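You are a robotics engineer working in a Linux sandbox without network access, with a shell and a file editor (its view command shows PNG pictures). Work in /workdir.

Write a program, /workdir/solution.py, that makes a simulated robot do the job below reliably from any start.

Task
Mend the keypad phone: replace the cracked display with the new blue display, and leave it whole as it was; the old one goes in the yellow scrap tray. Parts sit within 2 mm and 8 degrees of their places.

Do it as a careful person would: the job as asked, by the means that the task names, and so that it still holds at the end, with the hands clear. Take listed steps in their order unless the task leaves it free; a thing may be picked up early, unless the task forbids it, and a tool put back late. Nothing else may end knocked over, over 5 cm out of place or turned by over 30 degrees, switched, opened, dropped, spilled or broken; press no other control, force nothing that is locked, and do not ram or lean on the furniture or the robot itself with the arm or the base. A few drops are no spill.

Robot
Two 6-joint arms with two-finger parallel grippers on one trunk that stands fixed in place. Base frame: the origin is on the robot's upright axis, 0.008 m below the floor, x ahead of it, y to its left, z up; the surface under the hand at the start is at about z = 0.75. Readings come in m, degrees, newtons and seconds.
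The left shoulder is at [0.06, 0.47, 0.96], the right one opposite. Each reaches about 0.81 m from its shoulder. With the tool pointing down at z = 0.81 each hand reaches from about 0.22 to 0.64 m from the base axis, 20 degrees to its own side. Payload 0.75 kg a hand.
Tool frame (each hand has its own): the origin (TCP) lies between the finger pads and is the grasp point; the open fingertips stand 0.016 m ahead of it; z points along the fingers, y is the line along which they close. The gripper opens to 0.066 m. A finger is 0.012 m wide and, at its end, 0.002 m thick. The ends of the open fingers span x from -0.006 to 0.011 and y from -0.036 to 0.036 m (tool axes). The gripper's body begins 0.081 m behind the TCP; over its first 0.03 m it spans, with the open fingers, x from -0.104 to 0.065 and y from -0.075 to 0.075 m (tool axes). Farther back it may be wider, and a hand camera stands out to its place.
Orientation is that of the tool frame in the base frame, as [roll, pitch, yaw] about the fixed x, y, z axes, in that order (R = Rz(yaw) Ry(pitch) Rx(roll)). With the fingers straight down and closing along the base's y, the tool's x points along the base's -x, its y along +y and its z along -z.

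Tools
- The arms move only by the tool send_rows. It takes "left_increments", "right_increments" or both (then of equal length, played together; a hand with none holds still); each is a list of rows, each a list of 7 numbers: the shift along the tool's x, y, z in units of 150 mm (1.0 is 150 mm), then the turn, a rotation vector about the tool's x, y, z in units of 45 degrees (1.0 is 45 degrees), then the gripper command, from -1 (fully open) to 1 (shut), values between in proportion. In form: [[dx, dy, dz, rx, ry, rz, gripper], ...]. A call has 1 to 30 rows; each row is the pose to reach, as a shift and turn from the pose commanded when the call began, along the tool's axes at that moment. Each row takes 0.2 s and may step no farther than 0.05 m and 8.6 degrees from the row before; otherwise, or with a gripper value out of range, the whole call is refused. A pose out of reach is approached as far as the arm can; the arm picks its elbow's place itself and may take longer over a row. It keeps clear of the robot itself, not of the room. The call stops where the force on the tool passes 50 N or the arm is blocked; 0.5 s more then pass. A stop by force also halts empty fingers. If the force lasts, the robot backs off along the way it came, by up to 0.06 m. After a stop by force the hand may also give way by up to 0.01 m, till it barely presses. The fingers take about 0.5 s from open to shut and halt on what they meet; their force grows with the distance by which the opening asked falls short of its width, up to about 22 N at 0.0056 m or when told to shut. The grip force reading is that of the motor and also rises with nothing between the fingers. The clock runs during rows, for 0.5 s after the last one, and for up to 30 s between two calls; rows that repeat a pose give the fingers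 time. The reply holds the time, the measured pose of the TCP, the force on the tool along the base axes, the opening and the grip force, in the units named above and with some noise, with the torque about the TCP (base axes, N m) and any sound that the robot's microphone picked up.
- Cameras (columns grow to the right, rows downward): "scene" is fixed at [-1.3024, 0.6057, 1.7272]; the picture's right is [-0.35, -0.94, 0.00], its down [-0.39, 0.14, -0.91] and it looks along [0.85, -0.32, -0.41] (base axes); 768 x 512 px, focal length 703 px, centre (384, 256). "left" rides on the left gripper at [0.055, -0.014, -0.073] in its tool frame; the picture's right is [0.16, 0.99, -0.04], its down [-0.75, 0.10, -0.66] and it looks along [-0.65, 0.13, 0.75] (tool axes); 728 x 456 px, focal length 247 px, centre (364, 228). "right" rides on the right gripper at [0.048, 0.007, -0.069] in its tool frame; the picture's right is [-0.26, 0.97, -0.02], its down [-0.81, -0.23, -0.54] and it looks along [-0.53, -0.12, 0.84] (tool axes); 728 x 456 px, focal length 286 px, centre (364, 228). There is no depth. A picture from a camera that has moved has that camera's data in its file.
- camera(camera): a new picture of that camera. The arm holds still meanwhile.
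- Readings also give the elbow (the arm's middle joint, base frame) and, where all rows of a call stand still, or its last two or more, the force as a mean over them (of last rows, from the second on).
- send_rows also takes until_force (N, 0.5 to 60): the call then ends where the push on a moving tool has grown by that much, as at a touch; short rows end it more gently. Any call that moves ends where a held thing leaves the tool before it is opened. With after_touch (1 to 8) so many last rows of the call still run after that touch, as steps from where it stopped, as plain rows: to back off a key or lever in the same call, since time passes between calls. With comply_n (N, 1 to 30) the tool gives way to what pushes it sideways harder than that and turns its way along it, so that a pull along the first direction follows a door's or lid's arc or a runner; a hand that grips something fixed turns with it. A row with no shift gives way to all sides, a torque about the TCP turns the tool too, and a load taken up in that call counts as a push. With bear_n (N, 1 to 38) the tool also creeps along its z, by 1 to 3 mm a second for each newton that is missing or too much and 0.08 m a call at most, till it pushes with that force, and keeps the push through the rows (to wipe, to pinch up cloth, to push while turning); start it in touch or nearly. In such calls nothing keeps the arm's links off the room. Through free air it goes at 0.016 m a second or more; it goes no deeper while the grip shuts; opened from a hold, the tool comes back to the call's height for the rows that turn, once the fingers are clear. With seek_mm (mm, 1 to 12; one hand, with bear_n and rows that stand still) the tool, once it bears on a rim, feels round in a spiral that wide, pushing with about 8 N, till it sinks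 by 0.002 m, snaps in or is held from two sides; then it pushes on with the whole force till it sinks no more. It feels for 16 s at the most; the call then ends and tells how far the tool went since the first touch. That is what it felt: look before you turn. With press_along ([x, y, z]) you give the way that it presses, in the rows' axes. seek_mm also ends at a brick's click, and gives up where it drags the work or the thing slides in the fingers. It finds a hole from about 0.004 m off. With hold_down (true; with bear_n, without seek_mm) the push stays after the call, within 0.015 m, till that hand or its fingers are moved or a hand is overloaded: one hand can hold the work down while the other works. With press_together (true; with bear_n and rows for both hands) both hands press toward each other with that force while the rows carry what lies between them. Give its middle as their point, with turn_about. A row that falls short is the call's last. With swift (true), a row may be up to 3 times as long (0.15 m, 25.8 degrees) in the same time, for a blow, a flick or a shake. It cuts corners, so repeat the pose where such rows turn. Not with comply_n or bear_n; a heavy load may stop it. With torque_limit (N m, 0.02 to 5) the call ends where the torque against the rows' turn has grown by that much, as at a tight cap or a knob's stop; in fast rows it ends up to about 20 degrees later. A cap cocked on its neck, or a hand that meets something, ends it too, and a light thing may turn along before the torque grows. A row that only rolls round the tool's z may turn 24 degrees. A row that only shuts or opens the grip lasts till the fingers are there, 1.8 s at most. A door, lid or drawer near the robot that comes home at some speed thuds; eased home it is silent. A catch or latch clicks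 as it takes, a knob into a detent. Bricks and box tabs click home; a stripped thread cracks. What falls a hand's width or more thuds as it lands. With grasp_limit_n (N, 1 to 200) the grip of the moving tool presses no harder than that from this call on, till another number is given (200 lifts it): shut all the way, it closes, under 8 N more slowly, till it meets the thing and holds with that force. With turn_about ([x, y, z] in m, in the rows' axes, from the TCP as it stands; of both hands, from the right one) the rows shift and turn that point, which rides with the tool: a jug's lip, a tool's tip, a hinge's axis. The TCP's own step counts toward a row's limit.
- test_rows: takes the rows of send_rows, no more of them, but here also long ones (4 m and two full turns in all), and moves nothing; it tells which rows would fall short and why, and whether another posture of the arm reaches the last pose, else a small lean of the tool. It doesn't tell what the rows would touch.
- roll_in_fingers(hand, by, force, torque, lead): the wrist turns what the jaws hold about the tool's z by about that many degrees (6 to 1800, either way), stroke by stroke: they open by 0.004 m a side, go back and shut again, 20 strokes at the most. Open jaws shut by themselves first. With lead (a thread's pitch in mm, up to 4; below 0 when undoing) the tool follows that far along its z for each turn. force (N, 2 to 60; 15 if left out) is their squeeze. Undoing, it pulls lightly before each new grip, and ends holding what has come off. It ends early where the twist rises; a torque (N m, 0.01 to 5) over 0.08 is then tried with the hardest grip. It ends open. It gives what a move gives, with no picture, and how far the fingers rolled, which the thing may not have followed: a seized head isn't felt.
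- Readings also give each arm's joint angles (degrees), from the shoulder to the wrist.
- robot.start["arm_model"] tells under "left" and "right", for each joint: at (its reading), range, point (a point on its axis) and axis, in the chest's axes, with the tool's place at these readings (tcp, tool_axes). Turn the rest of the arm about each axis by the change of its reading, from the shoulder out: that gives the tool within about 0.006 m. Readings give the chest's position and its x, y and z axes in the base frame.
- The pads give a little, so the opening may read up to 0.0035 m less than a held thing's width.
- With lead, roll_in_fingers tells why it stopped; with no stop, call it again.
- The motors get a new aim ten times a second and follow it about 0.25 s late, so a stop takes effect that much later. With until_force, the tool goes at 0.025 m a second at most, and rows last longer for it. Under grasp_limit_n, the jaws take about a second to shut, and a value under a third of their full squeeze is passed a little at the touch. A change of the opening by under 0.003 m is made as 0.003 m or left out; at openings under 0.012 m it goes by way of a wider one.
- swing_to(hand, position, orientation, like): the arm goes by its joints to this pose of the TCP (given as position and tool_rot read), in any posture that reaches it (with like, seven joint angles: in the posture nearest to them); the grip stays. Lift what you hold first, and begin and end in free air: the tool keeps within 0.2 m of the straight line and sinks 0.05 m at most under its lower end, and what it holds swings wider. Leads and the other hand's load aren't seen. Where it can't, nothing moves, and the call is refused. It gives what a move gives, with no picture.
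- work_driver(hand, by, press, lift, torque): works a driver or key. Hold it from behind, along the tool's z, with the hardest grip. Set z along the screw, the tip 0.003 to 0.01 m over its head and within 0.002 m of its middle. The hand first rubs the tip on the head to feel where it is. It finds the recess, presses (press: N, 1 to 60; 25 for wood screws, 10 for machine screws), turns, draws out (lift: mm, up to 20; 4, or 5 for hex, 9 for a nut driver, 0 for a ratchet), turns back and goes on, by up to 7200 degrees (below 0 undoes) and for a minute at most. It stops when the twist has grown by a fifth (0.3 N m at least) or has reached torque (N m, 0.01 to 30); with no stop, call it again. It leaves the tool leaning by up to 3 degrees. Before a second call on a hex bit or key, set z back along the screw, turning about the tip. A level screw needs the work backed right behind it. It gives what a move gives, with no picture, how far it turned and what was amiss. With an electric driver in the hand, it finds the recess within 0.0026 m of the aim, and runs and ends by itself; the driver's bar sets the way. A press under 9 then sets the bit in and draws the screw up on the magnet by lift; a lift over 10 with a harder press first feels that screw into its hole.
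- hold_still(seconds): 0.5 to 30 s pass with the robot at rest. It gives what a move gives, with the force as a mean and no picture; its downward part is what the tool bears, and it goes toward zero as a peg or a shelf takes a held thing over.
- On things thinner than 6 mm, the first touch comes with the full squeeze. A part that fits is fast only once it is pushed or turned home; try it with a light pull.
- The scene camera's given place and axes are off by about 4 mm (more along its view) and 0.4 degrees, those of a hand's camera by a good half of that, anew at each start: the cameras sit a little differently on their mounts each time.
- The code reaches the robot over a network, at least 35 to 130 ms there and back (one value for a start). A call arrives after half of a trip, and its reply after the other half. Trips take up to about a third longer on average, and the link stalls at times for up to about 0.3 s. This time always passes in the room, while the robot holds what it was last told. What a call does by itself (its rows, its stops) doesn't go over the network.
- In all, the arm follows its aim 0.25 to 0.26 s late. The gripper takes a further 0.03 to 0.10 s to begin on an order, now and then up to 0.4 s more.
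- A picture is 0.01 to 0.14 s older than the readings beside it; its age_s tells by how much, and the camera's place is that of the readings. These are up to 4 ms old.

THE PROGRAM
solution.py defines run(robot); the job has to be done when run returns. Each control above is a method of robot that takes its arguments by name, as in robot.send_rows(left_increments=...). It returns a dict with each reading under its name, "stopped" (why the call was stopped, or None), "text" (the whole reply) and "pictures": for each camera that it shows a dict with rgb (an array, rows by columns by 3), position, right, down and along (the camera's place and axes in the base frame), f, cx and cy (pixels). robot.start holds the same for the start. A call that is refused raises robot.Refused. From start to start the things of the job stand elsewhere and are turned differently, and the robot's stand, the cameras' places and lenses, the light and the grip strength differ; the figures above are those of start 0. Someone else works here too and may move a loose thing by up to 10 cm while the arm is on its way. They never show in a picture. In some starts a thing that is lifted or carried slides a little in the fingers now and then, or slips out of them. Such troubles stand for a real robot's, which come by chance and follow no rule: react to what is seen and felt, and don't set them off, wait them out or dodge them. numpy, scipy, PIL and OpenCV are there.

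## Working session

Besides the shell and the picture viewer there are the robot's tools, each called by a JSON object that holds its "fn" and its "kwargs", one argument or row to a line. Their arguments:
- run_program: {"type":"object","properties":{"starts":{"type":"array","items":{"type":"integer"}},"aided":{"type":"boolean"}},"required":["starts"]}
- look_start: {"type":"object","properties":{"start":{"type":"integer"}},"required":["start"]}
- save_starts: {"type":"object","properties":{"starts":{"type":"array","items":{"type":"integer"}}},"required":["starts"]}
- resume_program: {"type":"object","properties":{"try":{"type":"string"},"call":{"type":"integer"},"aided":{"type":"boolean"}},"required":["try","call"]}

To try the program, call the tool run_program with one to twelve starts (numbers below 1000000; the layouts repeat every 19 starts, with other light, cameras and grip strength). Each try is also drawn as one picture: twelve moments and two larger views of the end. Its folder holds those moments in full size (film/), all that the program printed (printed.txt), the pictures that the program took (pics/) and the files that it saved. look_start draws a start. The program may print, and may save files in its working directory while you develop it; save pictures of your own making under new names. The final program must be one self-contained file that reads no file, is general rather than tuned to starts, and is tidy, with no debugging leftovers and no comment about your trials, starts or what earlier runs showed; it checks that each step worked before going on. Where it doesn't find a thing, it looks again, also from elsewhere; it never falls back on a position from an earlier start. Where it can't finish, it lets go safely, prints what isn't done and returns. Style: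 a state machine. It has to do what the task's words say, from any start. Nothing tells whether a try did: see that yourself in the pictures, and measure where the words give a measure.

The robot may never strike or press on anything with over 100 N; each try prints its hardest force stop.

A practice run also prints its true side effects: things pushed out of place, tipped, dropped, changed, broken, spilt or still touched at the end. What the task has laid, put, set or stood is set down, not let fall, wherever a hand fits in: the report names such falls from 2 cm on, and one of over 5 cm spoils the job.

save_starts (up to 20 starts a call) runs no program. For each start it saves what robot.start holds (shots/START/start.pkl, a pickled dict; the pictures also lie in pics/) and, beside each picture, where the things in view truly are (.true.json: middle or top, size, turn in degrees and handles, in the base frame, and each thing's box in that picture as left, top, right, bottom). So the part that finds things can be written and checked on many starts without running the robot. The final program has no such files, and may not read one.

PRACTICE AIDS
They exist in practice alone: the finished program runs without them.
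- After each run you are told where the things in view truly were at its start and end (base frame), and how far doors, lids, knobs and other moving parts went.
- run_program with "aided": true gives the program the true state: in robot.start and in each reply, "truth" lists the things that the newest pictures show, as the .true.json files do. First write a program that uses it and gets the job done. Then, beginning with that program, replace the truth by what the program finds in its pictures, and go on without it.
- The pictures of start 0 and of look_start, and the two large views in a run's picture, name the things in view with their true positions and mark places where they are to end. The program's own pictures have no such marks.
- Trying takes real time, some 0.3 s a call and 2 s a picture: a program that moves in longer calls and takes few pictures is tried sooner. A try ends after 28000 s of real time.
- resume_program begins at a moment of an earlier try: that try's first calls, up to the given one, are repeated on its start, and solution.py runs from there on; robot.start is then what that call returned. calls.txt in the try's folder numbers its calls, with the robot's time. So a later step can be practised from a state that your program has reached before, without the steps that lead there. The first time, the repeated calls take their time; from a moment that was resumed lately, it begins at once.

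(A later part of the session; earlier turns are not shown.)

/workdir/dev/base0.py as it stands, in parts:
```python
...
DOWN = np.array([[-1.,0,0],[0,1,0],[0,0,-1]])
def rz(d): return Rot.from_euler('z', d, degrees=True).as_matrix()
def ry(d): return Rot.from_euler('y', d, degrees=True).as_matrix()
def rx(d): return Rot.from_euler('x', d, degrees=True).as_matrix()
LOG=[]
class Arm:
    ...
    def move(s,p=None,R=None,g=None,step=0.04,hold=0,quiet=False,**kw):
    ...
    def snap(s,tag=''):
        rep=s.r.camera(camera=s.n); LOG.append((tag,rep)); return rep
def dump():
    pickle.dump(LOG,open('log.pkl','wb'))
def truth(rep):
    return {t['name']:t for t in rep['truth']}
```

{"fn": "run_program", "kwargs": {
  "starts": [0],
  "aided": true
}}

```text
start 0: the program ran to its end; ended at 23 s after 23 calls; force stops 0; side effects: none; picture: runs/002_start0/film.png
truly, at the start (base frame, m): new blue display middle [0.4, -0.235, 0.766], turned 83.0 degrees; white keypad middle [0.35, -0.061, 0.775], turned -88.0 degrees; keypad phone body middle [0.381, -0.06, 0.766], turned -88.0 degrees; steel display clamp middle [0.406, -0.059, 0.774], turned -88.0 degrees; red front cover middle [0.381, -0.06, 0.776], turned -88.0 degrees; cracked display middle [0.404, -0.059, 0.772], turned -88.0 degrees; scrap top [0.406, 0.135, 0.754], turned -101.0 degrees; spare part board middle [0.401, -0.233, 0.756], turned -100.0 degrees; leaflet middle [0.615, -0.121, 0.9], turned -98.0 degrees; yellow scrap tray middle [0.406, 0.135, 0.762], turned -101.0 degrees; brass thumb nut middle [0.29, 0.352, 0.765], turned -84.0 degrees; yellow screen adapter middle [0.372, 0.361, 0.768], turned -84.0 degrees
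truly, at the end (base frame, m): new blue display middle [0.4, -0.235, 0.766], turned 83.0 degrees; white keypad middle [0.35, -0.061, 0.775], turned -88.0 degrees; keypad phone body middle [0.381, -0.06, 0.766], turned -88.0 degrees; steel display clamp middle [0.406, -0.059, 0.774], turned -88.0 degrees; red front cover middle [0.381, -0.06, 0.776], turned -88.0 degrees; cracked display middle [0.404, -0.059, 0.772], turned -88.0 degrees; scrap top [0.406, 0.135, 0.754], turned -101.0 degrees; spare part board middle [0.401, -0.233, 0.756], turned -100.0 degrees; leaflet middle [0.615, -0.121, 0.9], turned -98.0 degrees; brass thumb nut middle [0.29, 0.352, 0.765], turned -84.0 degrees; yellow screen adapter middle [0.372, 0.361, 0.768], turned -84.0 degrees; brass thumb nut middle [0.281, 0.436, 0.765], turned -84.0 degrees; fixture parts board middle [0.368, 0.404, 0.756], turned -84.0 degrees; red power adapter middle [0.363, 0.445, 0.768], turned -84.0 degrees; blue processor board middle [0.459, 0.371, 0.766], turned -84.0 degrees; green radio board middle [0.449, 0.454, 0.766], turned -84.0 degrees
 1.1]
left_torque: [0.02, 0.08, 0.03]
left_grip_width: 0.0659
left_finger_force: 0.1
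left_joint angles: [34.8, -11.8, 0.0, 104.9, 0.4, 87.3, 34.9]
left_elbow: [0.0581, 0.4721, 1.2662]
right_position: [0.3579, -0.2144, 1.0507]
right_tool_rot: [-179.3, -0.7, -179.8]
right_contact_force: [-0.4, -0.2, 0.6]
right_torque: [0.0, -0.04, -0.02]
right_grip_width: 0.0659
right_finger_force: 0.1
right_joint angles: [40.6, 7.0, 0.0, 82.9, 0.0, 91.0, 40.4]
right_elbow: [0.133, -0.4082, 1.2501]
left joints allow a turn about the tool's z of: [210.0, -140.0]
chest position: [-0.0001, 0.0002, 0.9601]
chest axes: [[1.0, 0.0, 0.0], [0.0, 1.0, 0.0], [0.0, 0.0, 1.0]]
dict_keys(['stopped', 'text', 'time_s', 'left_position', 'left_tool_rot', 'left_contact_force', 'left_torque', 'left_grip_width', 'left_finger_force', 'left_joint angles', 'left_elbow', 'right_position', 'right_tool_rot', 'right_contact_force', 'right_torque', 'right_grip_width', 'right_finger_force', 'right_joint angles', 'right_elbow', "left joints allow a turn about the tool's z of", 'chest position', 'chest axes', 'truth', 'pictures'])
right t 3.5 cmd [ 0.45 -0.02  0.98] err mm [-1.8 -0.2 -2.3] rot [-0.4  0.7 -0.2] F [-2.7 -4.7 -1.1] w 0.0659 0.0 None []
right t 4.7 cmd [ 0.45 -0.12  0.98] err mm [-1.   2.6 -8.6] rot [-0.6  0.8 -0.4] F [ 2.7  3.3 -0.1] w 0.0659 0.0 None []
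right t 5.9 cmd [ 0.45 -0.22  0.98] err mm [ 1.6  0.3 -6. ] rot [-0.2  0.7 -0.6] F [ 2.5  3.3 -1.3] w 0.0659 0.0 None []
right t 7.7 cmd [ 0.44 -0.02  0.9 ] err mm [-0.7 -2.3  2. ] rot [-0.3 -0.   0. ] F [-2.5 -4.1 -0.5] w 0.0659 0.1 None []
right t 8.9 cmd [ 0.44 -0.12  0.9 ] err mm [ 4.5 -2.1 -5.3] rot [-0.8  0.6 -0.4] F [ 2.9  3.9 -1.4] w 0.0659 0.1 None []
right t 10.1 cmd [ 0.44 -0.22  0.9 ] err mm [ 2.8 -0.6 -4.2] rot [-0.5  0.5 -0.4] F [ 2.7  3.  -0.7] w 0.0659 0.1 None []
taken
dict_keys(['stopped', 'text', 'taken', 'truth', 'pictures'])
right t 11.7 cmd [ 0.39 -0.06  0.88] err mm [-0.8 -4.8  0.2] rot [-0.4 -0.4 -0.2] F [-4.2 -3.6 -1. ] w 0.0659 0.0 None []
right t 12.7 cmd [ 0.39 -0.06  0.83] err mm [ 2.1 -0.5  5.3] rot [ 0.1 -0.5 -0.3] F [0.2 0.9 2. ] w 0.0659 0.1 None []
right t 15.5 cmd [ 0.39 -0.06  0.83] err mm [ 1.4 -1.2  2. ] rot [-0.3 -0.3 -0.7] F [-0.8 -2.9  1.1] w 0.0659 0.1 None []
right t 20.3 cmd [ 0.39 -0.06  0.83] err mm [1.2 0.2 0.2] rot [ 0.  -0.2  0.6] F [-1.1  0.3 -0.1] w 0.0659 0.0 None []
right t 23.1 cmd [ 0.4   -0.235  0.82 ] err mm [ 0.   0.6 -5.7] rot [-0.3  0.6 -0.2] F [ 5.1  2.4 -1.4] w 0.0659 0.1 None []
```

```bash
cd /workdir; ls runs/002_start0 runs/002_start0/pics; head -c 1500 runs/002_start0/printed.txt; cat runs/002_start0/calls.txt | cut -c1-200 | head; cat > dev/mont.py <<'EOF'
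import sys
from PIL import Image, ImageDraw
# usage: mont.py out cols scale files...
out=sys.argv[1]; cols=int(sys.argv[2]); sc=float(sys.argv[3]); fs=sys.argv[4:]
W,H=int(728*sc),int(456*sc)
M=Image.new('RGB',(W*cols,H*((len(fs)+cols-1)//cols)))
for i,f in enumerate(fs):
    im=Image.open(f).convert('RGB')
    if 'scene' not in f and 'film' not in f: im=im.rotate(180)
    im=im.resize((W,H),Image.LANCZOS); ImageDraw.Draw(im).text((3,3),'/'.join(f.split('/')[-3::2]),fill=(255,255,0))
    M.paste(im,(W*(i%cols),H*(i//cols)))
M.save(out)
EOF
python3 dev/mont.py tmp/m0.png 2 1 $(ls runs/002_start0/pics/*right*.{png,jpg} 2>/dev/null| sed -n 2,7p)
```

```text
runs/002_start0:
calls.txt
film
film.png
log.pkl
pics
printed.txt
solution.py

runs/002_start0/pics:
000_left.json
000_left.png
000_right.json
000_right.png
000_scene.json
000_scene.png
003_right.json
003_right.png
005_right.json
005_right.png
008_right.json
008_right.png
010_right.json
010_right.png
012_right.json
012_right.png
014_right.json
014_right.png
017_right.json
017_right.png
019_right.json
019_right.png
021_right.json
021_right.png
024_right.json
024_right.png
026_right.json
026_right.png
['Refused', 'start']
[{'name': 'new blue display', 'centre': [0.4, -0.235, 0.766], 'size': [0.038, 0.046, 0.006], 'yaw': 83.0, 'tilt': 0, 'foot_top_z': [0.763, 0.769]}, {'name': 'white keypad', 'centre': [0.35, -0.061, 0.775], 'size': [0.042, 0.054, 0.011], 'yaw': -88.0, 'tilt': 0, 'foot_top_z': [0.769, 0.78]}, {'name': 'keypad phone body', 'centre': [0.381, -0.06, 0.766], 'size': [0.052, 0.126, 0.01], 'yaw': -88.0, 'tilt': 0, 'foot_top_z': [0.761, 0.771]}, {'name': 'steel display clamp', 'centre': [0.406, -0.059, 0.774], 'size': [0.044, 0.065, 0.006], 'yaw': -88.0, 'tilt': 0, 'foot_top_z': [0.771, 0.777]}, {'name': 'red front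 cover', 'centre': [0.381, -0.06, 0.776], 'size': [0.052, 0.126, 0.01], 'yaw': -88.0, 'tilt': 0, 'foot_top_z': [0.771, 0.781]}, {'name': 'cracked display', 'centre': [0.404, -0.059, 0.772], 'size': [0.038, 0.046, 0.006], 'yaw': -88.0, 'tilt': 0, 'foot_top_z': [0.769, 0.775]}, {'name': 'scrap', 'top': [0.406, 0.135, 0.754], 'size': [0.114, 0.084], 'yaw': -101.0}, {'name': 'spare part board', 'centre': [0.401, -0.233, 0.756], 'size': [0.079, 0.094, 0.013], 'yaw': -100.0, 'tilt': 0, 'foot_top_z': [0.749, 0.763]}, {'name': 'leaflet', 'centre': [0.615, -0.121, 0.9], 'size': [0.427, 0.198, 0.301], 'yaw': -98.0, 'tilt': 0, 'foot_top_z': [0.75, 1.05]}, {'name': 'yellow scrap tray', 'centre': [0.406, 0.135, 0.762], 'size': [0.12, 0.09, 0.025], 'yaw': -101.0, 'tilt': 0, 'foot_top_z': [0.75, 0.774]}, {'name': 'brass thumb nut', 'centre': [0.29, 0.352, 0.765], 'size1 1.8 s send_rows
2 3.5 s send_rows
3 3.5 s camera
4 4.7 s send_rows
5 4.8 s camera
6 5.9 s send_rows
7 6.0 s camera
8 7.7 s send_rows
9 7.8 s camera
10 8.9 s send_rows
```

View /workdir/tmp/m0.png

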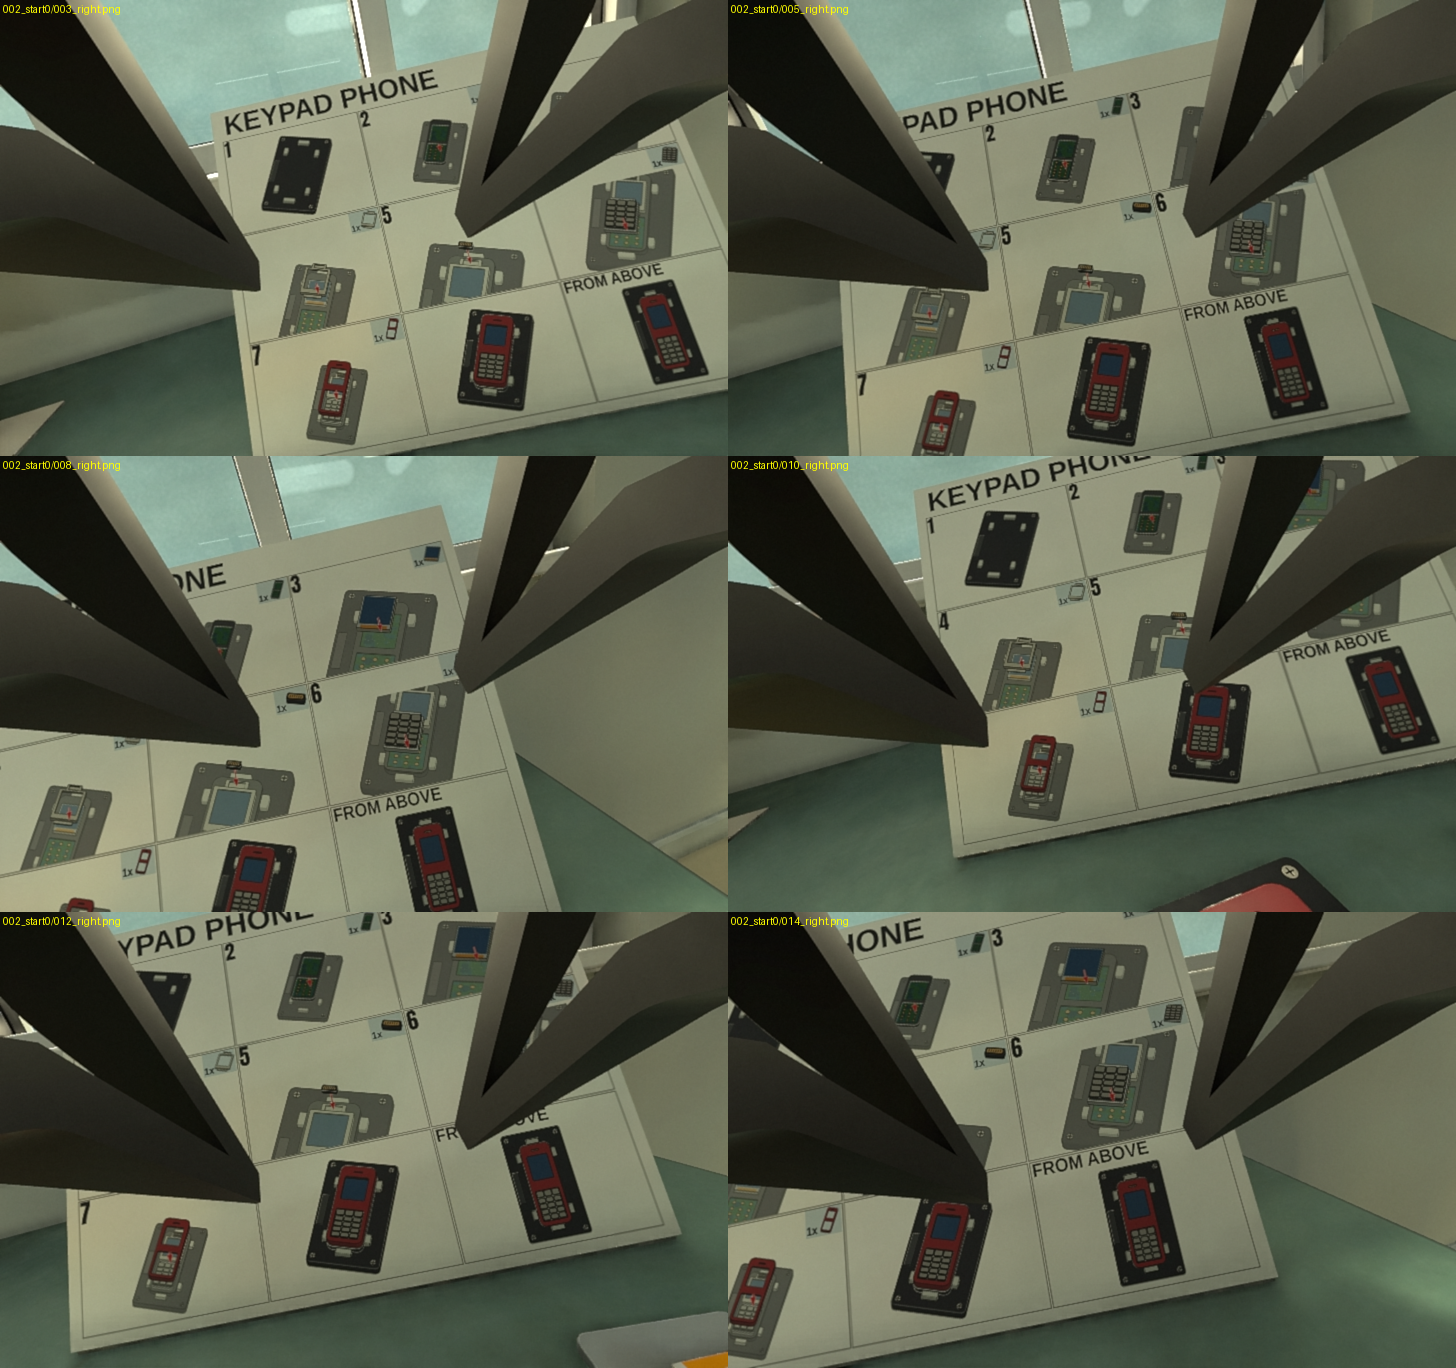

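```bash
cd /workdir; python3 dev/mont.py tmp/m0.png 2 1.1 $(ls runs/002_start0/pics/*right*.png | sed -n 9,12p)
```

```text
(no output)
```

View /workdir/tmp/m0.png

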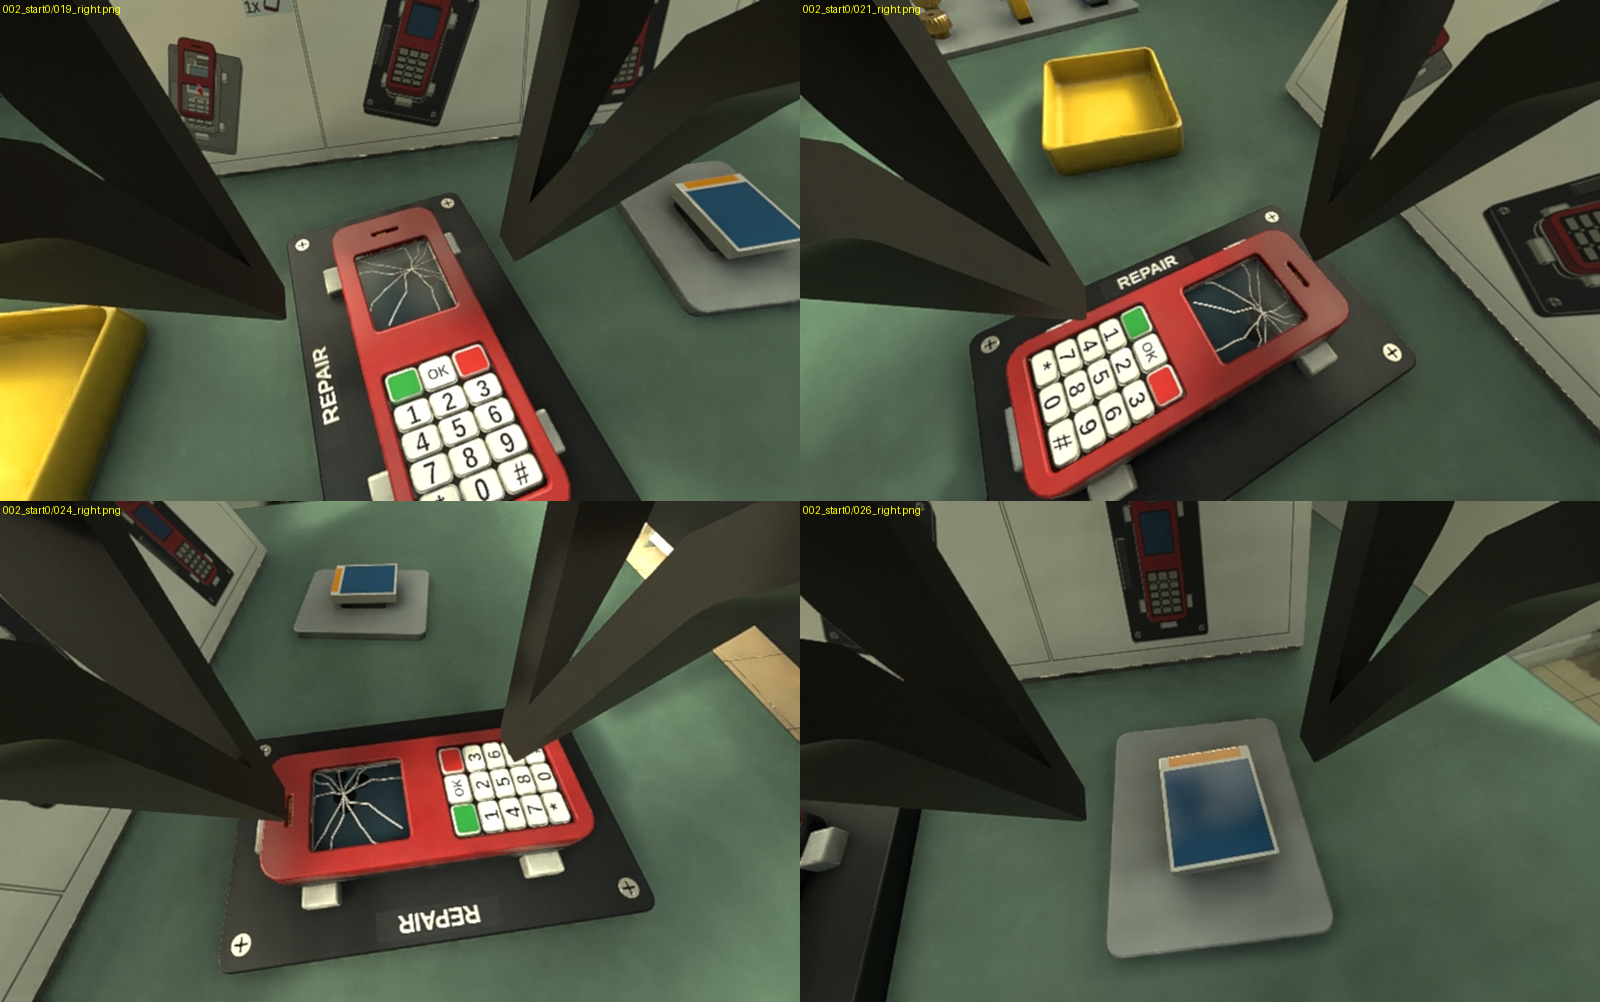

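```bash
cd /workdir; cat > dev/t1.py <<'EOF'
import pickle, numpy as np, cv2
from scipy.spatial.transform import Rotation as Rot
L=pickle.load(open('runs/002_start0/log.pkl','rb'))
print(L[-1][1].keys(), L[-1][1]['pictures']['right'].keys(), L[-1][1]['truth'][0], L[-1][1]['taken'])
def proj(p,X):
    d=X-p['position']; z=d@p['along']
    return np.stack([p['cx']+p['f']*(d@p['right'])/z,p['cy']+p['f']*(d@p['down'])/z],-1)
ims=[]
for tag,rep in L[6:10]:
    p=rep['pictures']['right']; im=p['rgb'].copy()
    for t in rep['truth']:
        if t['name'] in ('red front cover','new blue display','yellow scrap tray'):
            R=Rot.from_euler('z',t['yaw'],degrees=True).as_matrix()
            c=np.array([[-1,-1,1],[1,-1,1],[1,1,1],[-1,1,1]])*np.array(t['size'])/2@R.T+t['centre']
            cv2.polylines(im,[proj(p,c).round().astype(np.int32)],True,(0,255,255),1)
    ims.append(im[::-1,::-1])
cv2.imwrite('tmp/m0.png',np.vstack([np.hstack(ims[:2]),np.hstack(ims[2:])])[...,::-1])
EOF
python3 dev/t1.py
```

```text
dict_keys(['stopped', 'text', 'taken', 'truth', 'pictures']) dict_keys(['position', 'right', 'down', 'along', 'f', 'cx', 'cy', 'age_s', 'rgb']) {'name': 'new blue display', 'centre': [0.4, -0.235, 0.766], 'size': [0.038, 0.046, 0.006], 'yaw': 83.0, 'tilt': 0, 'foot_top_z': [0.763, 0.769]} 
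```

View /workdir/tmp/m0.png

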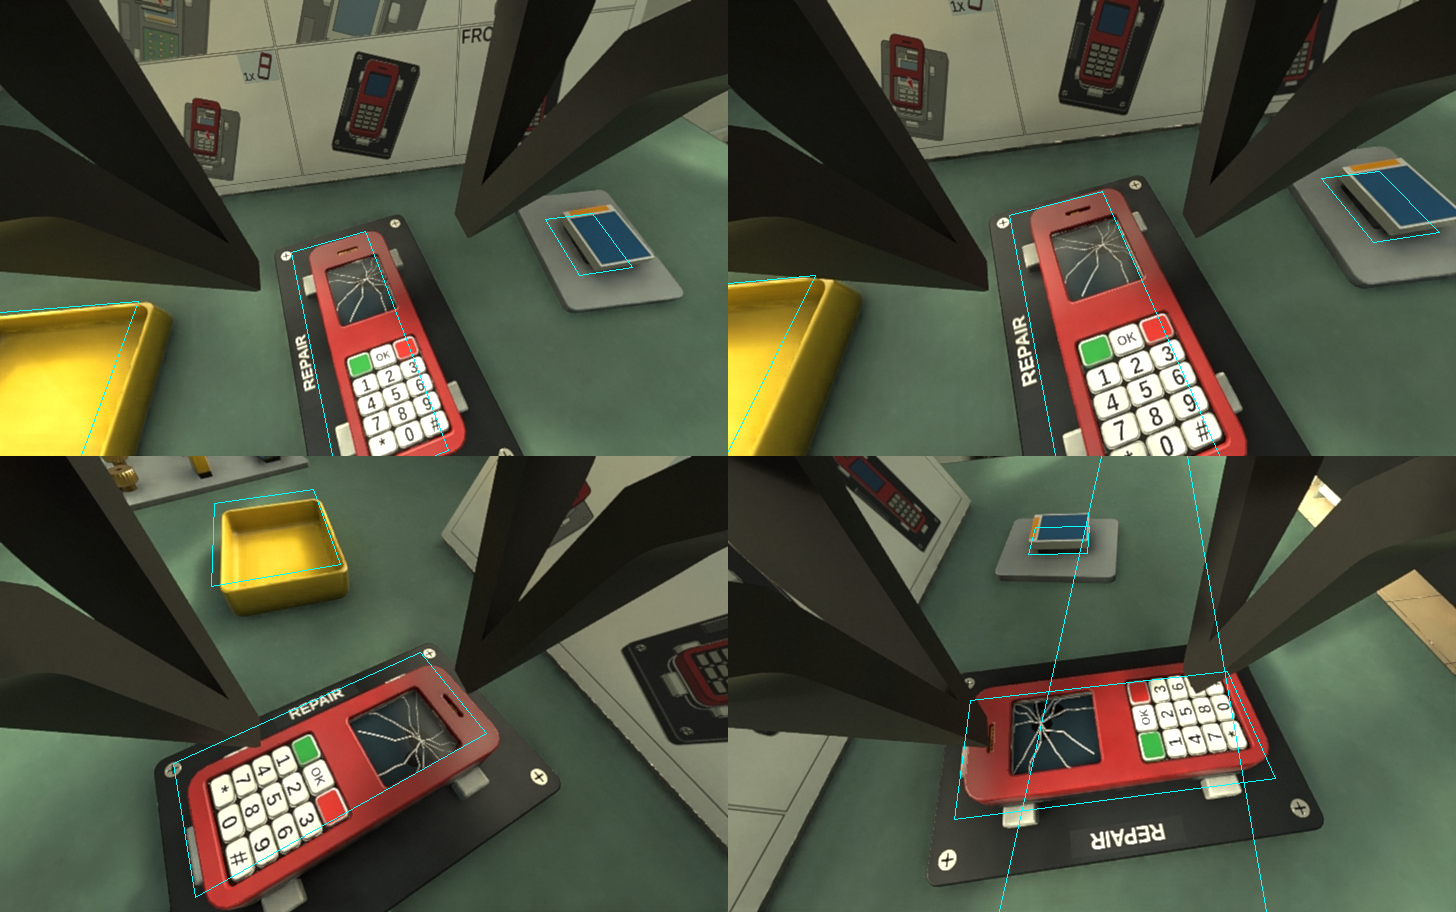

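```bash
cd /workdir; sed -i 's/rep=s.r.camera(camera=s.n); LOG.append((tag,rep)); return rep/rep=s.r.camera(camera=s.n); LOG.append((tag,s.n,rep,{k:v for k,v in s.rep.items() if k!="pictures"},s.cp,s.cR)); return rep/' dev/base0.py
cat dev/base0.py > solution.py; cat >> solution.py <<'EOF'
def run(robot):
    T=truth(robot.start); ph=np.array(T['red front cover']['centre'])
    rng=np.random.default_rng(1)
    L=Arm(robot,'left'); A=Arm(robot,'right')
    LOG.append(('start',None,robot.start,None,None,None))
    for H,O,sg in [(A,L,1),(L,A,-1)]:
        O.move([O.cp[0],O.cp[1],ph[2]+0.25],DOWN)
        O.move([0.3,0.35*sg,ph[2]+0.25],DOWN)
        H.move(ph+[0,0,0.15],DOWN)
        for yaw in [0,0,0,0,0,0,0,0,30,60,90,45,0,-30,-60,-90,-45,0]:
            h=rng.uniform(0.045,0.16)
            R=rz(yaw)@rx(rng.uniform(-8,8))@ry(rng.uniform(-3,15))@DOWN
            p=ph+rz(yaw)@np.array([-0.02-rng.uniform(0,0.4)*h,rng.uniform(-0.5,0.5)*h,h])
            H.move(p,R,hold=2); H.snap('cal')
        H.move(ph+[-0.07,-0.1*sg,0.06],DOWN)
        for g in [-1,-0.5,0,0.5,0.75,1,-1]:
            H.move(g=g,hold=3); H.snap('grip')
    dump()
EOF
```

```text
(no output)
```

{"fn": "run_program", "kwargs": {
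  "starts": [0,6],
  "aided": true
}}

```text
start 0: the program ran to its end; ended at 95 s after 108 calls; force stops 0; side effects: none; picture: runs/003_start0/film.png
truly, at the start (base frame, m): new blue display middle [0.4, -0.235, 0.766], turned 83.0 degrees; white keypad middle [0.35, -0.061, 0.775], turned -88.0 degrees; keypad phone body middle [0.381, -0.06, 0.766], turned -88.0 degrees; steel display clamp middle [0.406, -0.059, 0.774], turned -88.0 degrees; red front cover middle [0.381, -0.06, 0.776], turned -88.0 degrees; cracked display middle [0.404, -0.059, 0.772], turned -88.0 degrees; scrap top [0.406, 0.135, 0.754], turned -101.0 degrees; spare part board middle [0.401, -0.233, 0.756], turned -100.0 degrees; leaflet middle [0.615, -0.121, 0.9], turned -98.0 degrees; yellow scrap tray middle [0.406, 0.135, 0.762], turned -101.0 degrees; brass thumb nut middle [0.29, 0.352, 0.765], turned -84.0 degrees; yellow screen adapter middle [0.372, 0.361, 0.768], turned -84.0 degrees
truly, at the end (base frame, m): new blue display middle [0.4, -0.235, 0.766], turned 83.0 degrees; white keypad middle [0.35, -0.061, 0.775], turned -88.0 degrees; keypad phone body middle [0.381, -0.06, 0.766], turned -88.0 degrees; steel display clamp middle [0.406, -0.059, 0.774], turned -88.0 degrees; red front cover middle [0.381, -0.06, 0.776], turned -88.0 degrees; cracked display middle [0.404, -0.059, 0.772], turned -88.0 degrees; scrap top [0.406, 0.135, 0.754], turned -101.0 degrees; yellow scrap tray middle [0.406, 0.135, 0.762], turned -101.0 degrees; spare part board middle [0.401, -0.233, 0.756], turned -100.0 degrees; brass thumb nut middle [0.29, 0.352, 0.765], turned -84.0 degrees; yellow screen adapter middle [0.372, 0.361, 0.768], turned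 -84.0 degrees; leaflet middle [0.615, -0.121, 0.9], turned -98.0 degrees; fixture parts board middle [0.368, 0.404, 0.756], turned -84.0 degrees; blue processor board middle [0.459, 0.371, 0.766], turned -84.0 degrees; brass thumb nut middle [0.281, 0.436, 0.765], turned -84.0 degrees
 t 64.0 cmd [ 0.3511 -0.0762  0.8633] err mm [-8.9911 47.6234 -7.9855] rot [0.3 0.  0.2] F [ 4.7 -6.7 -0.5] w 0.0659 0.1 None []
left t 66.0 cmd [ 0.3302 -0.0621  0.857 ] err mm [-8.1519 43.627   0.2995] rot [-1.1 -0.8 -0.5] F [ 1.6 -2.4 -0.5] w 0.0659 0.1 None []
left t 67.8 cmd [ 0.3527 -0.1089  0.9083] err mm [-8.0094 46.4065  5.9841] rot [-1.1 -1.1 -0.2] F [-4.2  6.2 -1. ] w 0.0659 0.0 None []
left t 69.7 cmd [ 0.3807 -0.0829  0.8299] err mm [-6.9733 44.3591  7.3354] rot [-1.3 -0.8 -0.3] F [-0.6  2.1  1. ] w 0.0659 0.0 None []
left t 71.1 cmd [ 0.3803 -0.1278  0.9113] err mm [-10.0174  67.9273 -33.9848] rot [ 4.2 -1.2 22.8] F [-1.7  1.6  0.6] w 0.0659 0.1 None []
left t 72.1 cmd [ 0.3082 -0.1186  0.932 ] err mm [ 50.043   57.4734 -53.6713] rot [-1.8  2.9 59.9] F [-0.6  1.2  0.5] w 0.0659 0.0 None []
left t 74.3 cmd [ 0.3754 -0.0058  0.9054] err mm [-83.5586  60.2718 -66.0629] rot [-0.9  2.9 59.9] F [ 2.5 -4.8 -0.9] w 0.0659 0.1 None []
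left t 76.3 cmd [ 0.3602 -0.0201  0.8659] err mm [-62.7095  51.7213 -55.5586] rot [-2.   3.  60.1] F [-2.7  3.2  0.3] w 0.0659 0.0 None []
left t 78.1 cmd [ 0.4203 -0.0335  0.8565] err mm [-79.8169 107.0187 -59.0313] rot [-2.2  2.8 60. ] F [-0.9  0.7  1.2] w 0.0659 0.0 None []
left t 80.3 cmd [ 0.3415 -0.0427  0.9082] err mm [-34.5333  53.3901 -70.7052] rot [-0.1  3.2 59.7] F [ 0.3 -1.  -1.6] w 0.0659 0.1 None []
left t 82.5 cmd [ 0.321  -0.0821  0.8789] err mm [  9.8055  50.8836 -54.6373] rot [-1.8  2.9 59.7] F [-1.7  3.3  0.4] w 0.0659 0.1 None []
left t 83.9 cmd [0.311 0.04  0.836] err mm [-70.8 -29.3 -56.4] rot [-2.8  2.7 60.5] F [ 3.1 -5.  -1.9] w 0.0657 0.0 None []
left t 85.2 cmd [0.311 0.04  0.836] err mm [-70.8 -29.1 -56.5] rot [-2.8  2.7 60.5] F [ 2.1 -4.6 -1.9] w 0.0657 0.1 None []
left t 86.8 cmd [0.311 0.04  0.836] err mm [-73.5 -29.6 -56.8] rot [-2.8  2.7 60.2] F [ 1.6 -4.2 -1.6] w 0.0498 0.2 None []
left t 88.4 cmd [0.311 0.04  0.836] err mm [-74.4 -29.3 -57.2] rot [-2.7  2.9 59.7] F [ 1.9 -4.3 -2.4] w 0.0329 0.0 None []
left t 90.0 cmd [0.311 0.04  0.836] err mm [-74.4 -29.3 -57.2] rot [-2.7  2.9 59.7] F [ 0.8 -5.1 -1.9] w 0.0167 0.1 None []
left t 91.6 cmd [0.311 0.04  0.836] err mm [-74.4 -29.3 -57.2] rot [-2.7  2.9 59.7] F [ 0.1 -4.5 -1.6] w 0.0074 0.1 None []
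left t 93.2 cmd [0.311 0.04  0.836] err mm [-74.4 -29.3 -57.2] rot [-2.7  2.9 59.7] F [ 0.7 -5.  -0.7] w 0.0 17.1 None []
left t 95.0 cmd [0.311 0.04  0.836] err mm [-70.9 -28.9 -56.8] rot [-2.8  2.8 60.1] F [ 2.1 -4.1 -2.1] w 0.0657 0.0 None []

start 6: the program ran to its end; ended at 106 s after 108 calls; force stops 0; side effects: none; picture: runs/003_start6/film.png
truly, at the start (base frame, m): new blue display middle [0.333, -0.042, 0.676], turned -117.0 degrees; white keypad middle [0.334, 0.093, 0.682], turned -88.0 degrees; keypad phone body middle [0.362, 0.094, 0.674], turned -88.0 degrees; steel display clamp middle [0.385, 0.095, 0.681], turned -88.0 degrees; red front cover middle [0.362, 0.094, 0.683], turned -88.0 degrees; cracked display middle [0.383, 0.095, 0.68], turned -88.0 degrees; scrap top [0.366, 0.276, 0.665], turned -85.0 degrees; leaflet middle [0.544, -0.025, 0.786], turned -88.0 degrees; spare part board middle [0.339, -0.043, 0.667], turned -102.0 degrees; yellow scrap tray middle [0.366, 0.276, 0.672], turned -85.0 degrees; blue processor board middle [0.385, 0.481, 0.675], turned -88.0 degrees; yellow screen adapter middle [0.314, 0.479, 0.676], turned -88.0 degrees; fixture parts board middle [0.312, 0.515, 0.667], turned -88.0 degrees; green radio board middle [0.383, 0.553, 0.675], turned -88.0 degrees; red power adapter middle [0.311, 0.55, 0.676], turned -88.0 degrees
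truly, at the end (base frame, m): new blue display middle [0.333, -0.042, 0.676], turned -117.0 degrees; white keypad middle [0.334, 0.093, 0.682], turned -88.0 degrees; keypad phone body middle [0.362, 0.094, 0.674], turned -88.0 degrees; red front cover middle [0.362, 0.094, 0.683], turned -88.0 degrees; scrap top [0.366, 0.276, 0.665], turned -85.0 degrees; yellow scrap tray middle [0.366, 0.276, 0.672], turned -85.0 degrees; spare part board middle [0.339, -0.043, 0.667], turned -102.0 degrees; yellow screen adapter middle [0.314, 0.479, 0.676], turned -88.0 degrees; blue processor board middle [0.385, 0.481, 0.675], turned -88.0 degrees; leaflet middle [0.544, -0.025, 0.786], turned -88.0 degrees; fixture parts board middle [0.312, 0.515, 0.667], turned -88.0 degrees; green radio board middle [0.383, 0.553, 0.675], turned -88.0 degrees
882 0.7954] err mm [ 2.018   1.9028 -2.2496] rot [ 0.4 -0.2  0.1] F [-2.8  3.2 -0.3] w 0.0659 0.0 None []
left t 69.6 cmd [0.3321 0.0778 0.7703] err mm [ 1.0089  3.6234 -7.7855] rot [1.2 0.4 0.1] F [ 2.6 -3.  -1.9] w 0.0659 0.1 None []
left t 71.8 cmd [0.3112 0.0919 0.764 ] err mm [ 0.5481 -0.373   1.8995] rot [ 0.1 -0.5 -0.5] F [-1.5  1.8  0.7] w 0.0659 0.1 None []
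left t 73.8 cmd [0.3337 0.0451 0.8153] err mm [ -1.1094   6.2065 -12.7159] rot [1.5 0.6 0. ] F [ 0.5  0.3 -2.6] w 0.0659 0.1 None []
left t 76.0 cmd [0.3617 0.0711 0.7369] err mm [3.0267 3.3591 0.8354] rot [ 0.3 -0.1 -0.3] F [-2.4  3.6  0.9] w 0.0659 0.2 None []
left t 78.4 cmd [0.3613 0.0262 0.8183] err mm [ -2.6174   5.4273 -16.0848] rot [ 1.9  0.5 -0.2] F [-0.5  0.7 -2.1] w 0.0659 0.2 None []
left t 80.8 cmd [0.2892 0.0354 0.839 ] err mm [-0.057   1.1734 -9.3713] rot [1.  0.2 0.3] F [ 2.1 -4.7 -1.9] w 0.0659 0.1 None []
left t 82.8 cmd [0.3564 0.1482 0.8124] err mm [ 0.5414  1.9718 -5.5629] rot [0.9 0.6 0.5] F [ 3.6 -2.5 -1.2] w 0.0659 0.0 None []
left t 85.0 cmd [0.3412 0.1339 0.7729] err mm [1.4905 0.6213 2.3414] rot [ 0.1 -0.4  0.3] F [-1.6  1.9  1.1] w 0.0659 0.0 None []
left t 87.0 cmd [0.4013 0.1205 0.7635] err mm [-0.5169  1.8187  2.2687] rot [ 0.4 -0.1  0.2] F [-4.   3.9  1.2] w 0.0659 0.0 None []
left t 89.5 cmd [0.3225 0.1113 0.8152] err mm [ 1.1667  3.5901 -7.6052] rot [ 1.3  0.2 -0.3] F [ 3.4 -4.6 -1.3] w 0.0659 0.1 None []
left t 91.9 cmd [0.302  0.0719 0.7859] err mm [ 1.7055 -0.4164 -2.3373] rot [ 0.6 -0.1 -0.3] F [ 1.4 -1.5 -0.2] w 0.0659 0.2 None []
left t 93.7 cmd [0.292 0.194 0.743] err mm [ 0.7  1.2 -3.7] rot [0.6 0.3 0.2] F [ 2.2 -1.9 -1.4] w 0.0659 0.1 None []
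left t 95.1 cmd [0.292 0.194 0.743] err mm [ 1.   1.3 -3.7] rot [0.6 0.1 0.2] F [ 3.  -2.1 -2.2] w 0.0659 0.0 None []
left t 96.9 cmd [0.292 0.194 0.743] err mm [ 0.9  1.4 -3.5] rot [0.6 0.1 0.3] F [ 1.9 -1.9 -1.9] w 0.0499 0.0 None []
left t 98.7 cmd [0.292 0.194 0.743] err mm [ 0.6  1.5 -3.4] rot [0.6 0.1 0.1] F [ 2.4 -2.4 -0.5] w 0.033 0.1 None []
left t 100.5 cmd [0.292 0.194 0.743] err mm [ 0.6  1.5 -3.4] rot [0.6 0.1 0.1] F [ 1.  -2.1 -2.8] w 0.017 0.1 None []
left t 102.3 cmd [0.292 0.194 0.743] err mm [ 0.6  1.5 -3.4] rot [0.6 0.1 0.1] F [ 1.3 -1.5 -1.7] w 0.008 0.0 None []
left t 104.2 cmd [0.292 0.194 0.743] err mm [ 0.6  1.5 -3.4] rot [0.6 0.1 0.1] F [ 2.  -2.3 -2.1] w 0.0 15.7 None []
left t 106.1 cmd [0.292 0.194 0.743] err mm [ 0.6  1.5 -3.4] rot [0.6 0.1 0.1] F [ 1.3 -1.6 -0.8] w 0.0659 0.1 None []
```

```bash
cd /workdir
grep -n "left" runs/003_start0/printed.txt | head -12 | cut -c1-170; python3 -c "
import pickle
L=pickle.load(open('runs/003_start0/log.pkl','rb'))
n=0
for e in L:
    if e[1]=='left':
        ex=[(k,v) for k,v in e[3].items() if k not in L[1][3] and 'allow' not in k]
        if ex: print(e[4],e[3]['left_position'],e[3]['left_joint angles'],ex)
"
python3 dev/mont.py tmp/m0.png 3 0.7 $(ls runs/003_start6/pics/*left*.png | tail -7 | head -6) $(ls runs/003_start6/pics/*right*.png | tail -7 | sed -n '1p;4p;6p')
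```

```text
1:left t 1.0 cmd [0.2744 0.0894 1.026 ] err mm [ 0.  -1.1 -5.2] rot [ 0.6  0.4 -0.2] F [ 3.5 -3.9  0.7] w 0.0659 0.1 None []
2:left t 2.9 cmd [0.3   0.35  1.026] err mm [ 1.7 -0.8 -1.4] rot [-0.6  0.  -0.2] F [ 3.2 -1.1  0.8] w 0.0659 0.0 None []
32:left t 53.6 cmd [ 0.381 -0.06   0.926] err mm [-8.9 43.9 10.9] rot [ 0.1  0.2 -0.4] F [-2.   3.2 -0.2] w 0.0659 0.0 None []
33:left t 55.0 cmd [ 0.3607 -0.0896  0.9005] err mm [-9.7099 44.3703  2.4962] rot [ 1.   0.4 -0.3] F [ 2.6 -4.9  1. ] w 0.0659 0.2 None []
34:left t 56.5 cmd [ 0.3468 -0.0389  0.8694] err mm [-7.9818 44.5493  2.7633] rot [1.2 0.4 0.3] F [ 3.9 -5.3 -0.1] w 0.0659 0.1 None []
35:left t 57.6 cmd [ 0.3306 -0.0227  0.8962] err mm [-8.0083 47.7067 -0.6946] rot [1.4 0.9 0. ] F [ 1.1 -1.1 -2.2] w 0.0659 0.0 None []
36:left t 59.0 cmd [ 0.3274 -0.0816  0.8603] err mm [-10.9076  44.9486  12.9936] rot [ 0.1  0.3 -0.5] F [-3.1  5.4 -1. ] w 0.0659 0.1 None []
37:left t 60.3 cmd [ 0.3382 -0.0452  0.8505] err mm [-9.1466 45.4491  1.8602] rot [1.  0.8 0.2] F [ 3.7 -6.3 -1.1] w 0.0659 0.0 None []
38:left t 61.5 cmd [ 0.3451 -0.0626  0.8358] err mm [-8.4943 46.2353 14.3026] rot [-0.2  0.1 -0.1] F [-3.9  5.9  0. ] w 0.0659 0.1 None []
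39:left t 62.5 cmd [ 0.3446 -0.0658  0.8884] err mm [-9.282  48.6028  0.9504] rot [-0.2 -0.4 -0.1] F [-0.3  2.2 -0.8] w 0.0659 0.1 None []
40:left t 64.0 cmd [ 0.3511 -0.0762  0.8633] err mm [-8.9911 47.6234 -7.9855] rot [0.3 0.  0.2] F [ 4.7 -6.7 -0.5] w 0.0659 0.1 None []
41:left t 66.0 cmd [ 0.3302 -0.0621  0.857 ] err mm [-8.1519 43.627   0.2995] rot [-1.1 -0.8 -0.5] F [ 1.6 -2.4 -0.5] w 0.0659 0.1 None []
[ 0.34458203 -0.06580281  0.88844961] [0.3353, -0.0172, 0.8894] [58.6, 64.9, 0.0, 15.1, 5.9, 109.4, 60.4] [('left hand out of reach, approached as far as the arm can', 'row 2 (row 2: the arm is stretched; short by 0.008 m and 1.0 degrees)')]
[ 0.38031736 -0.12782734  0.91128481] [0.3703, -0.0599, 0.8773] [58.3, 66.0, 0.0, 14.7, 4.3, 93.6, 126.3] [('left hand out of reach, approached as far as the arm can', 'row 4 (row 4: the arm is stretched; short by 0.016 m and 8.0 degrees)')]
[ 0.30815703 -0.11857341  0.93197129] [0.3582, -0.0611, 0.8783] [59.3, 65.9, 0.0, 14.7, 4.1, 95.1, 119.7] [('left hand out of reach, approached as far as the arm can', 'row 2 (row 2: joint 2 at its end (1 is at the shoulder); short by 0.012 m and 8.0 degrees)')]
```

View /workdir/tmp/m0.png

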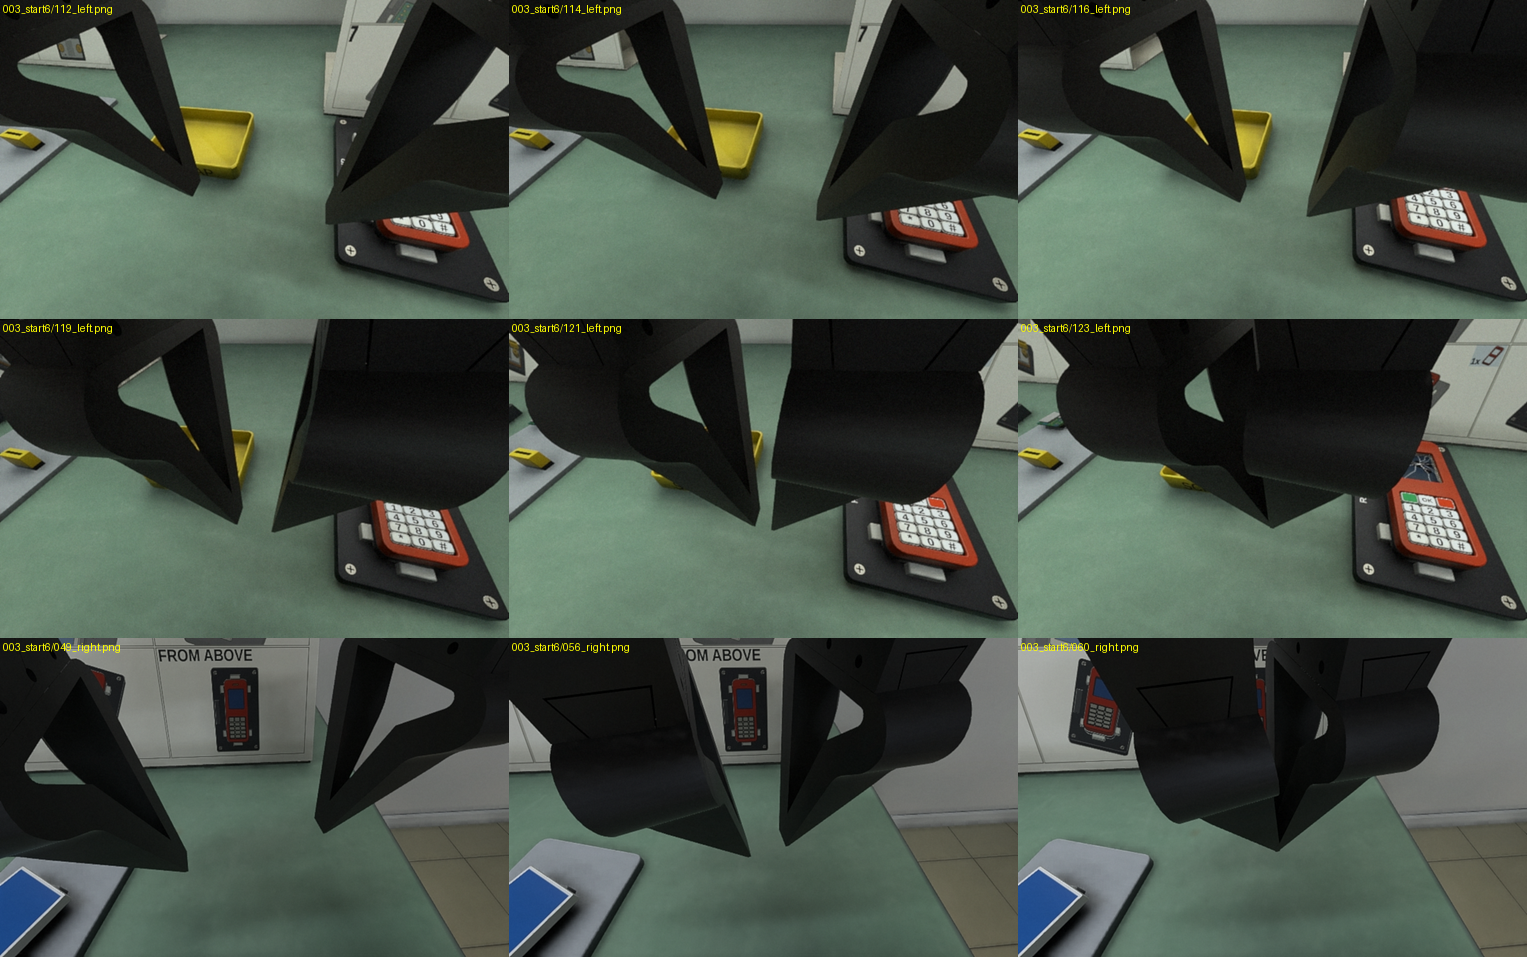

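```bash
cd /workdir; cat > dev/lib.py <<'EOF'
import pickle, numpy as np, cv2
from scipy.spatial.transform import Rotation as Rot
from scipy.optimize import least_squares
np.set_printoptions(precision=4, suppress=True, linewidth=200)
def rz(d): return Rot.from_euler('z', d, degrees=True).as_matrix()
class Cam:
    def __init__(s,p):
        s.R=Rot.from_matrix(np.stack([p['right'],p['down'],p['along']],1)).as_matrix(); s.p=np.array(p['position'],float); s.f=p['f']; s.c=np.array([p['cx'],p['cy']])-0.5; s.rgb=p['rgb']
    def proj(s,X,R=None,p=None):
        R=s.R if R is None else R; p=s.p if p is None else p
        d=(np.asarray(X)-p)@R
        return s.c+s.f*d[...,:2]/np.maximum(d[...,2:],1e-3)
    def ray(s,uv,R=None):
        R=s.R if R is None else R
        uv=np.asarray(uv,float); return np.concatenate([(uv-s.c)/s.f,np.ones(uv.shape[:-1]+(1,))],-1)@R.T
    def hit(s,uv,z,R=None,p=None):
        p=s.p if p is None else p
        r=s.ray(uv,R); return p+r*((z-p[2])/r[...,2:])
    def ortho(s,o,Rw,w,h,res,R=None,p=None):
        # picture: x of Rw to the right, y of Rw up
        u=(np.arange(int(w/res))+0.5)*res-w/2; v=h/2-(np.arange(int(h/res))+0.5)*res
        U,V=np.meshgrid(u,v); X=o+U[...,None]*Rw[:,0]+V[...,None]*Rw[:,1]
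        m=s.proj(X,R,p).astype(np.float32)
        return cv2.remap(s.rgb,m[...,0],m[...,1],cv2.INTER_CUBIC),X
def save(fn,ims,cols):
    ims=list(ims)
    while len(ims)%cols: ims.append(np.zeros_like(ims[0]))
    cv2.imwrite(fn,np.vstack([np.hstack(ims[i:i+cols]) for i in range(0,len(ims),cols)])[...,::-1])
EOF
cat > dev/t2.py <<'EOF'
from lib import *
ims=[]
for run,hand in [('003_start0','right'),('003_start6','left')]:
    L=pickle.load(open(f'runs/{run}/log.pkl','rb'))
    T={t['name']:t for t in L[0][2]['truth']}; c=T['red front cover']
    o=np.array(c['centre']); o[2]=c['foot_top_z'][1]
    E=[e for e in L if e[0]=='cal' and e[1]==hand]
    for e in E[::3]:
        C=Cam(e[2]['pictures'][hand]); ims.append(C.ortho(o,rz(c['yaw']),0.125,0.2,0.0005)[0])
save('tmp/m0.png',ims,6)
EOF
PYTHONPATH=dev python3 dev/t2.py
```

```text
Traceback (most recent call last):
  File "/workdir/dev/t2.py", line 1, in <module>
    from lib import *
  File "/workdir/dev/lib.py", line 1, in <module>
    import pickle, numpy as np, cv2
ModuleNotFoundError: No module named 'cv2'
```

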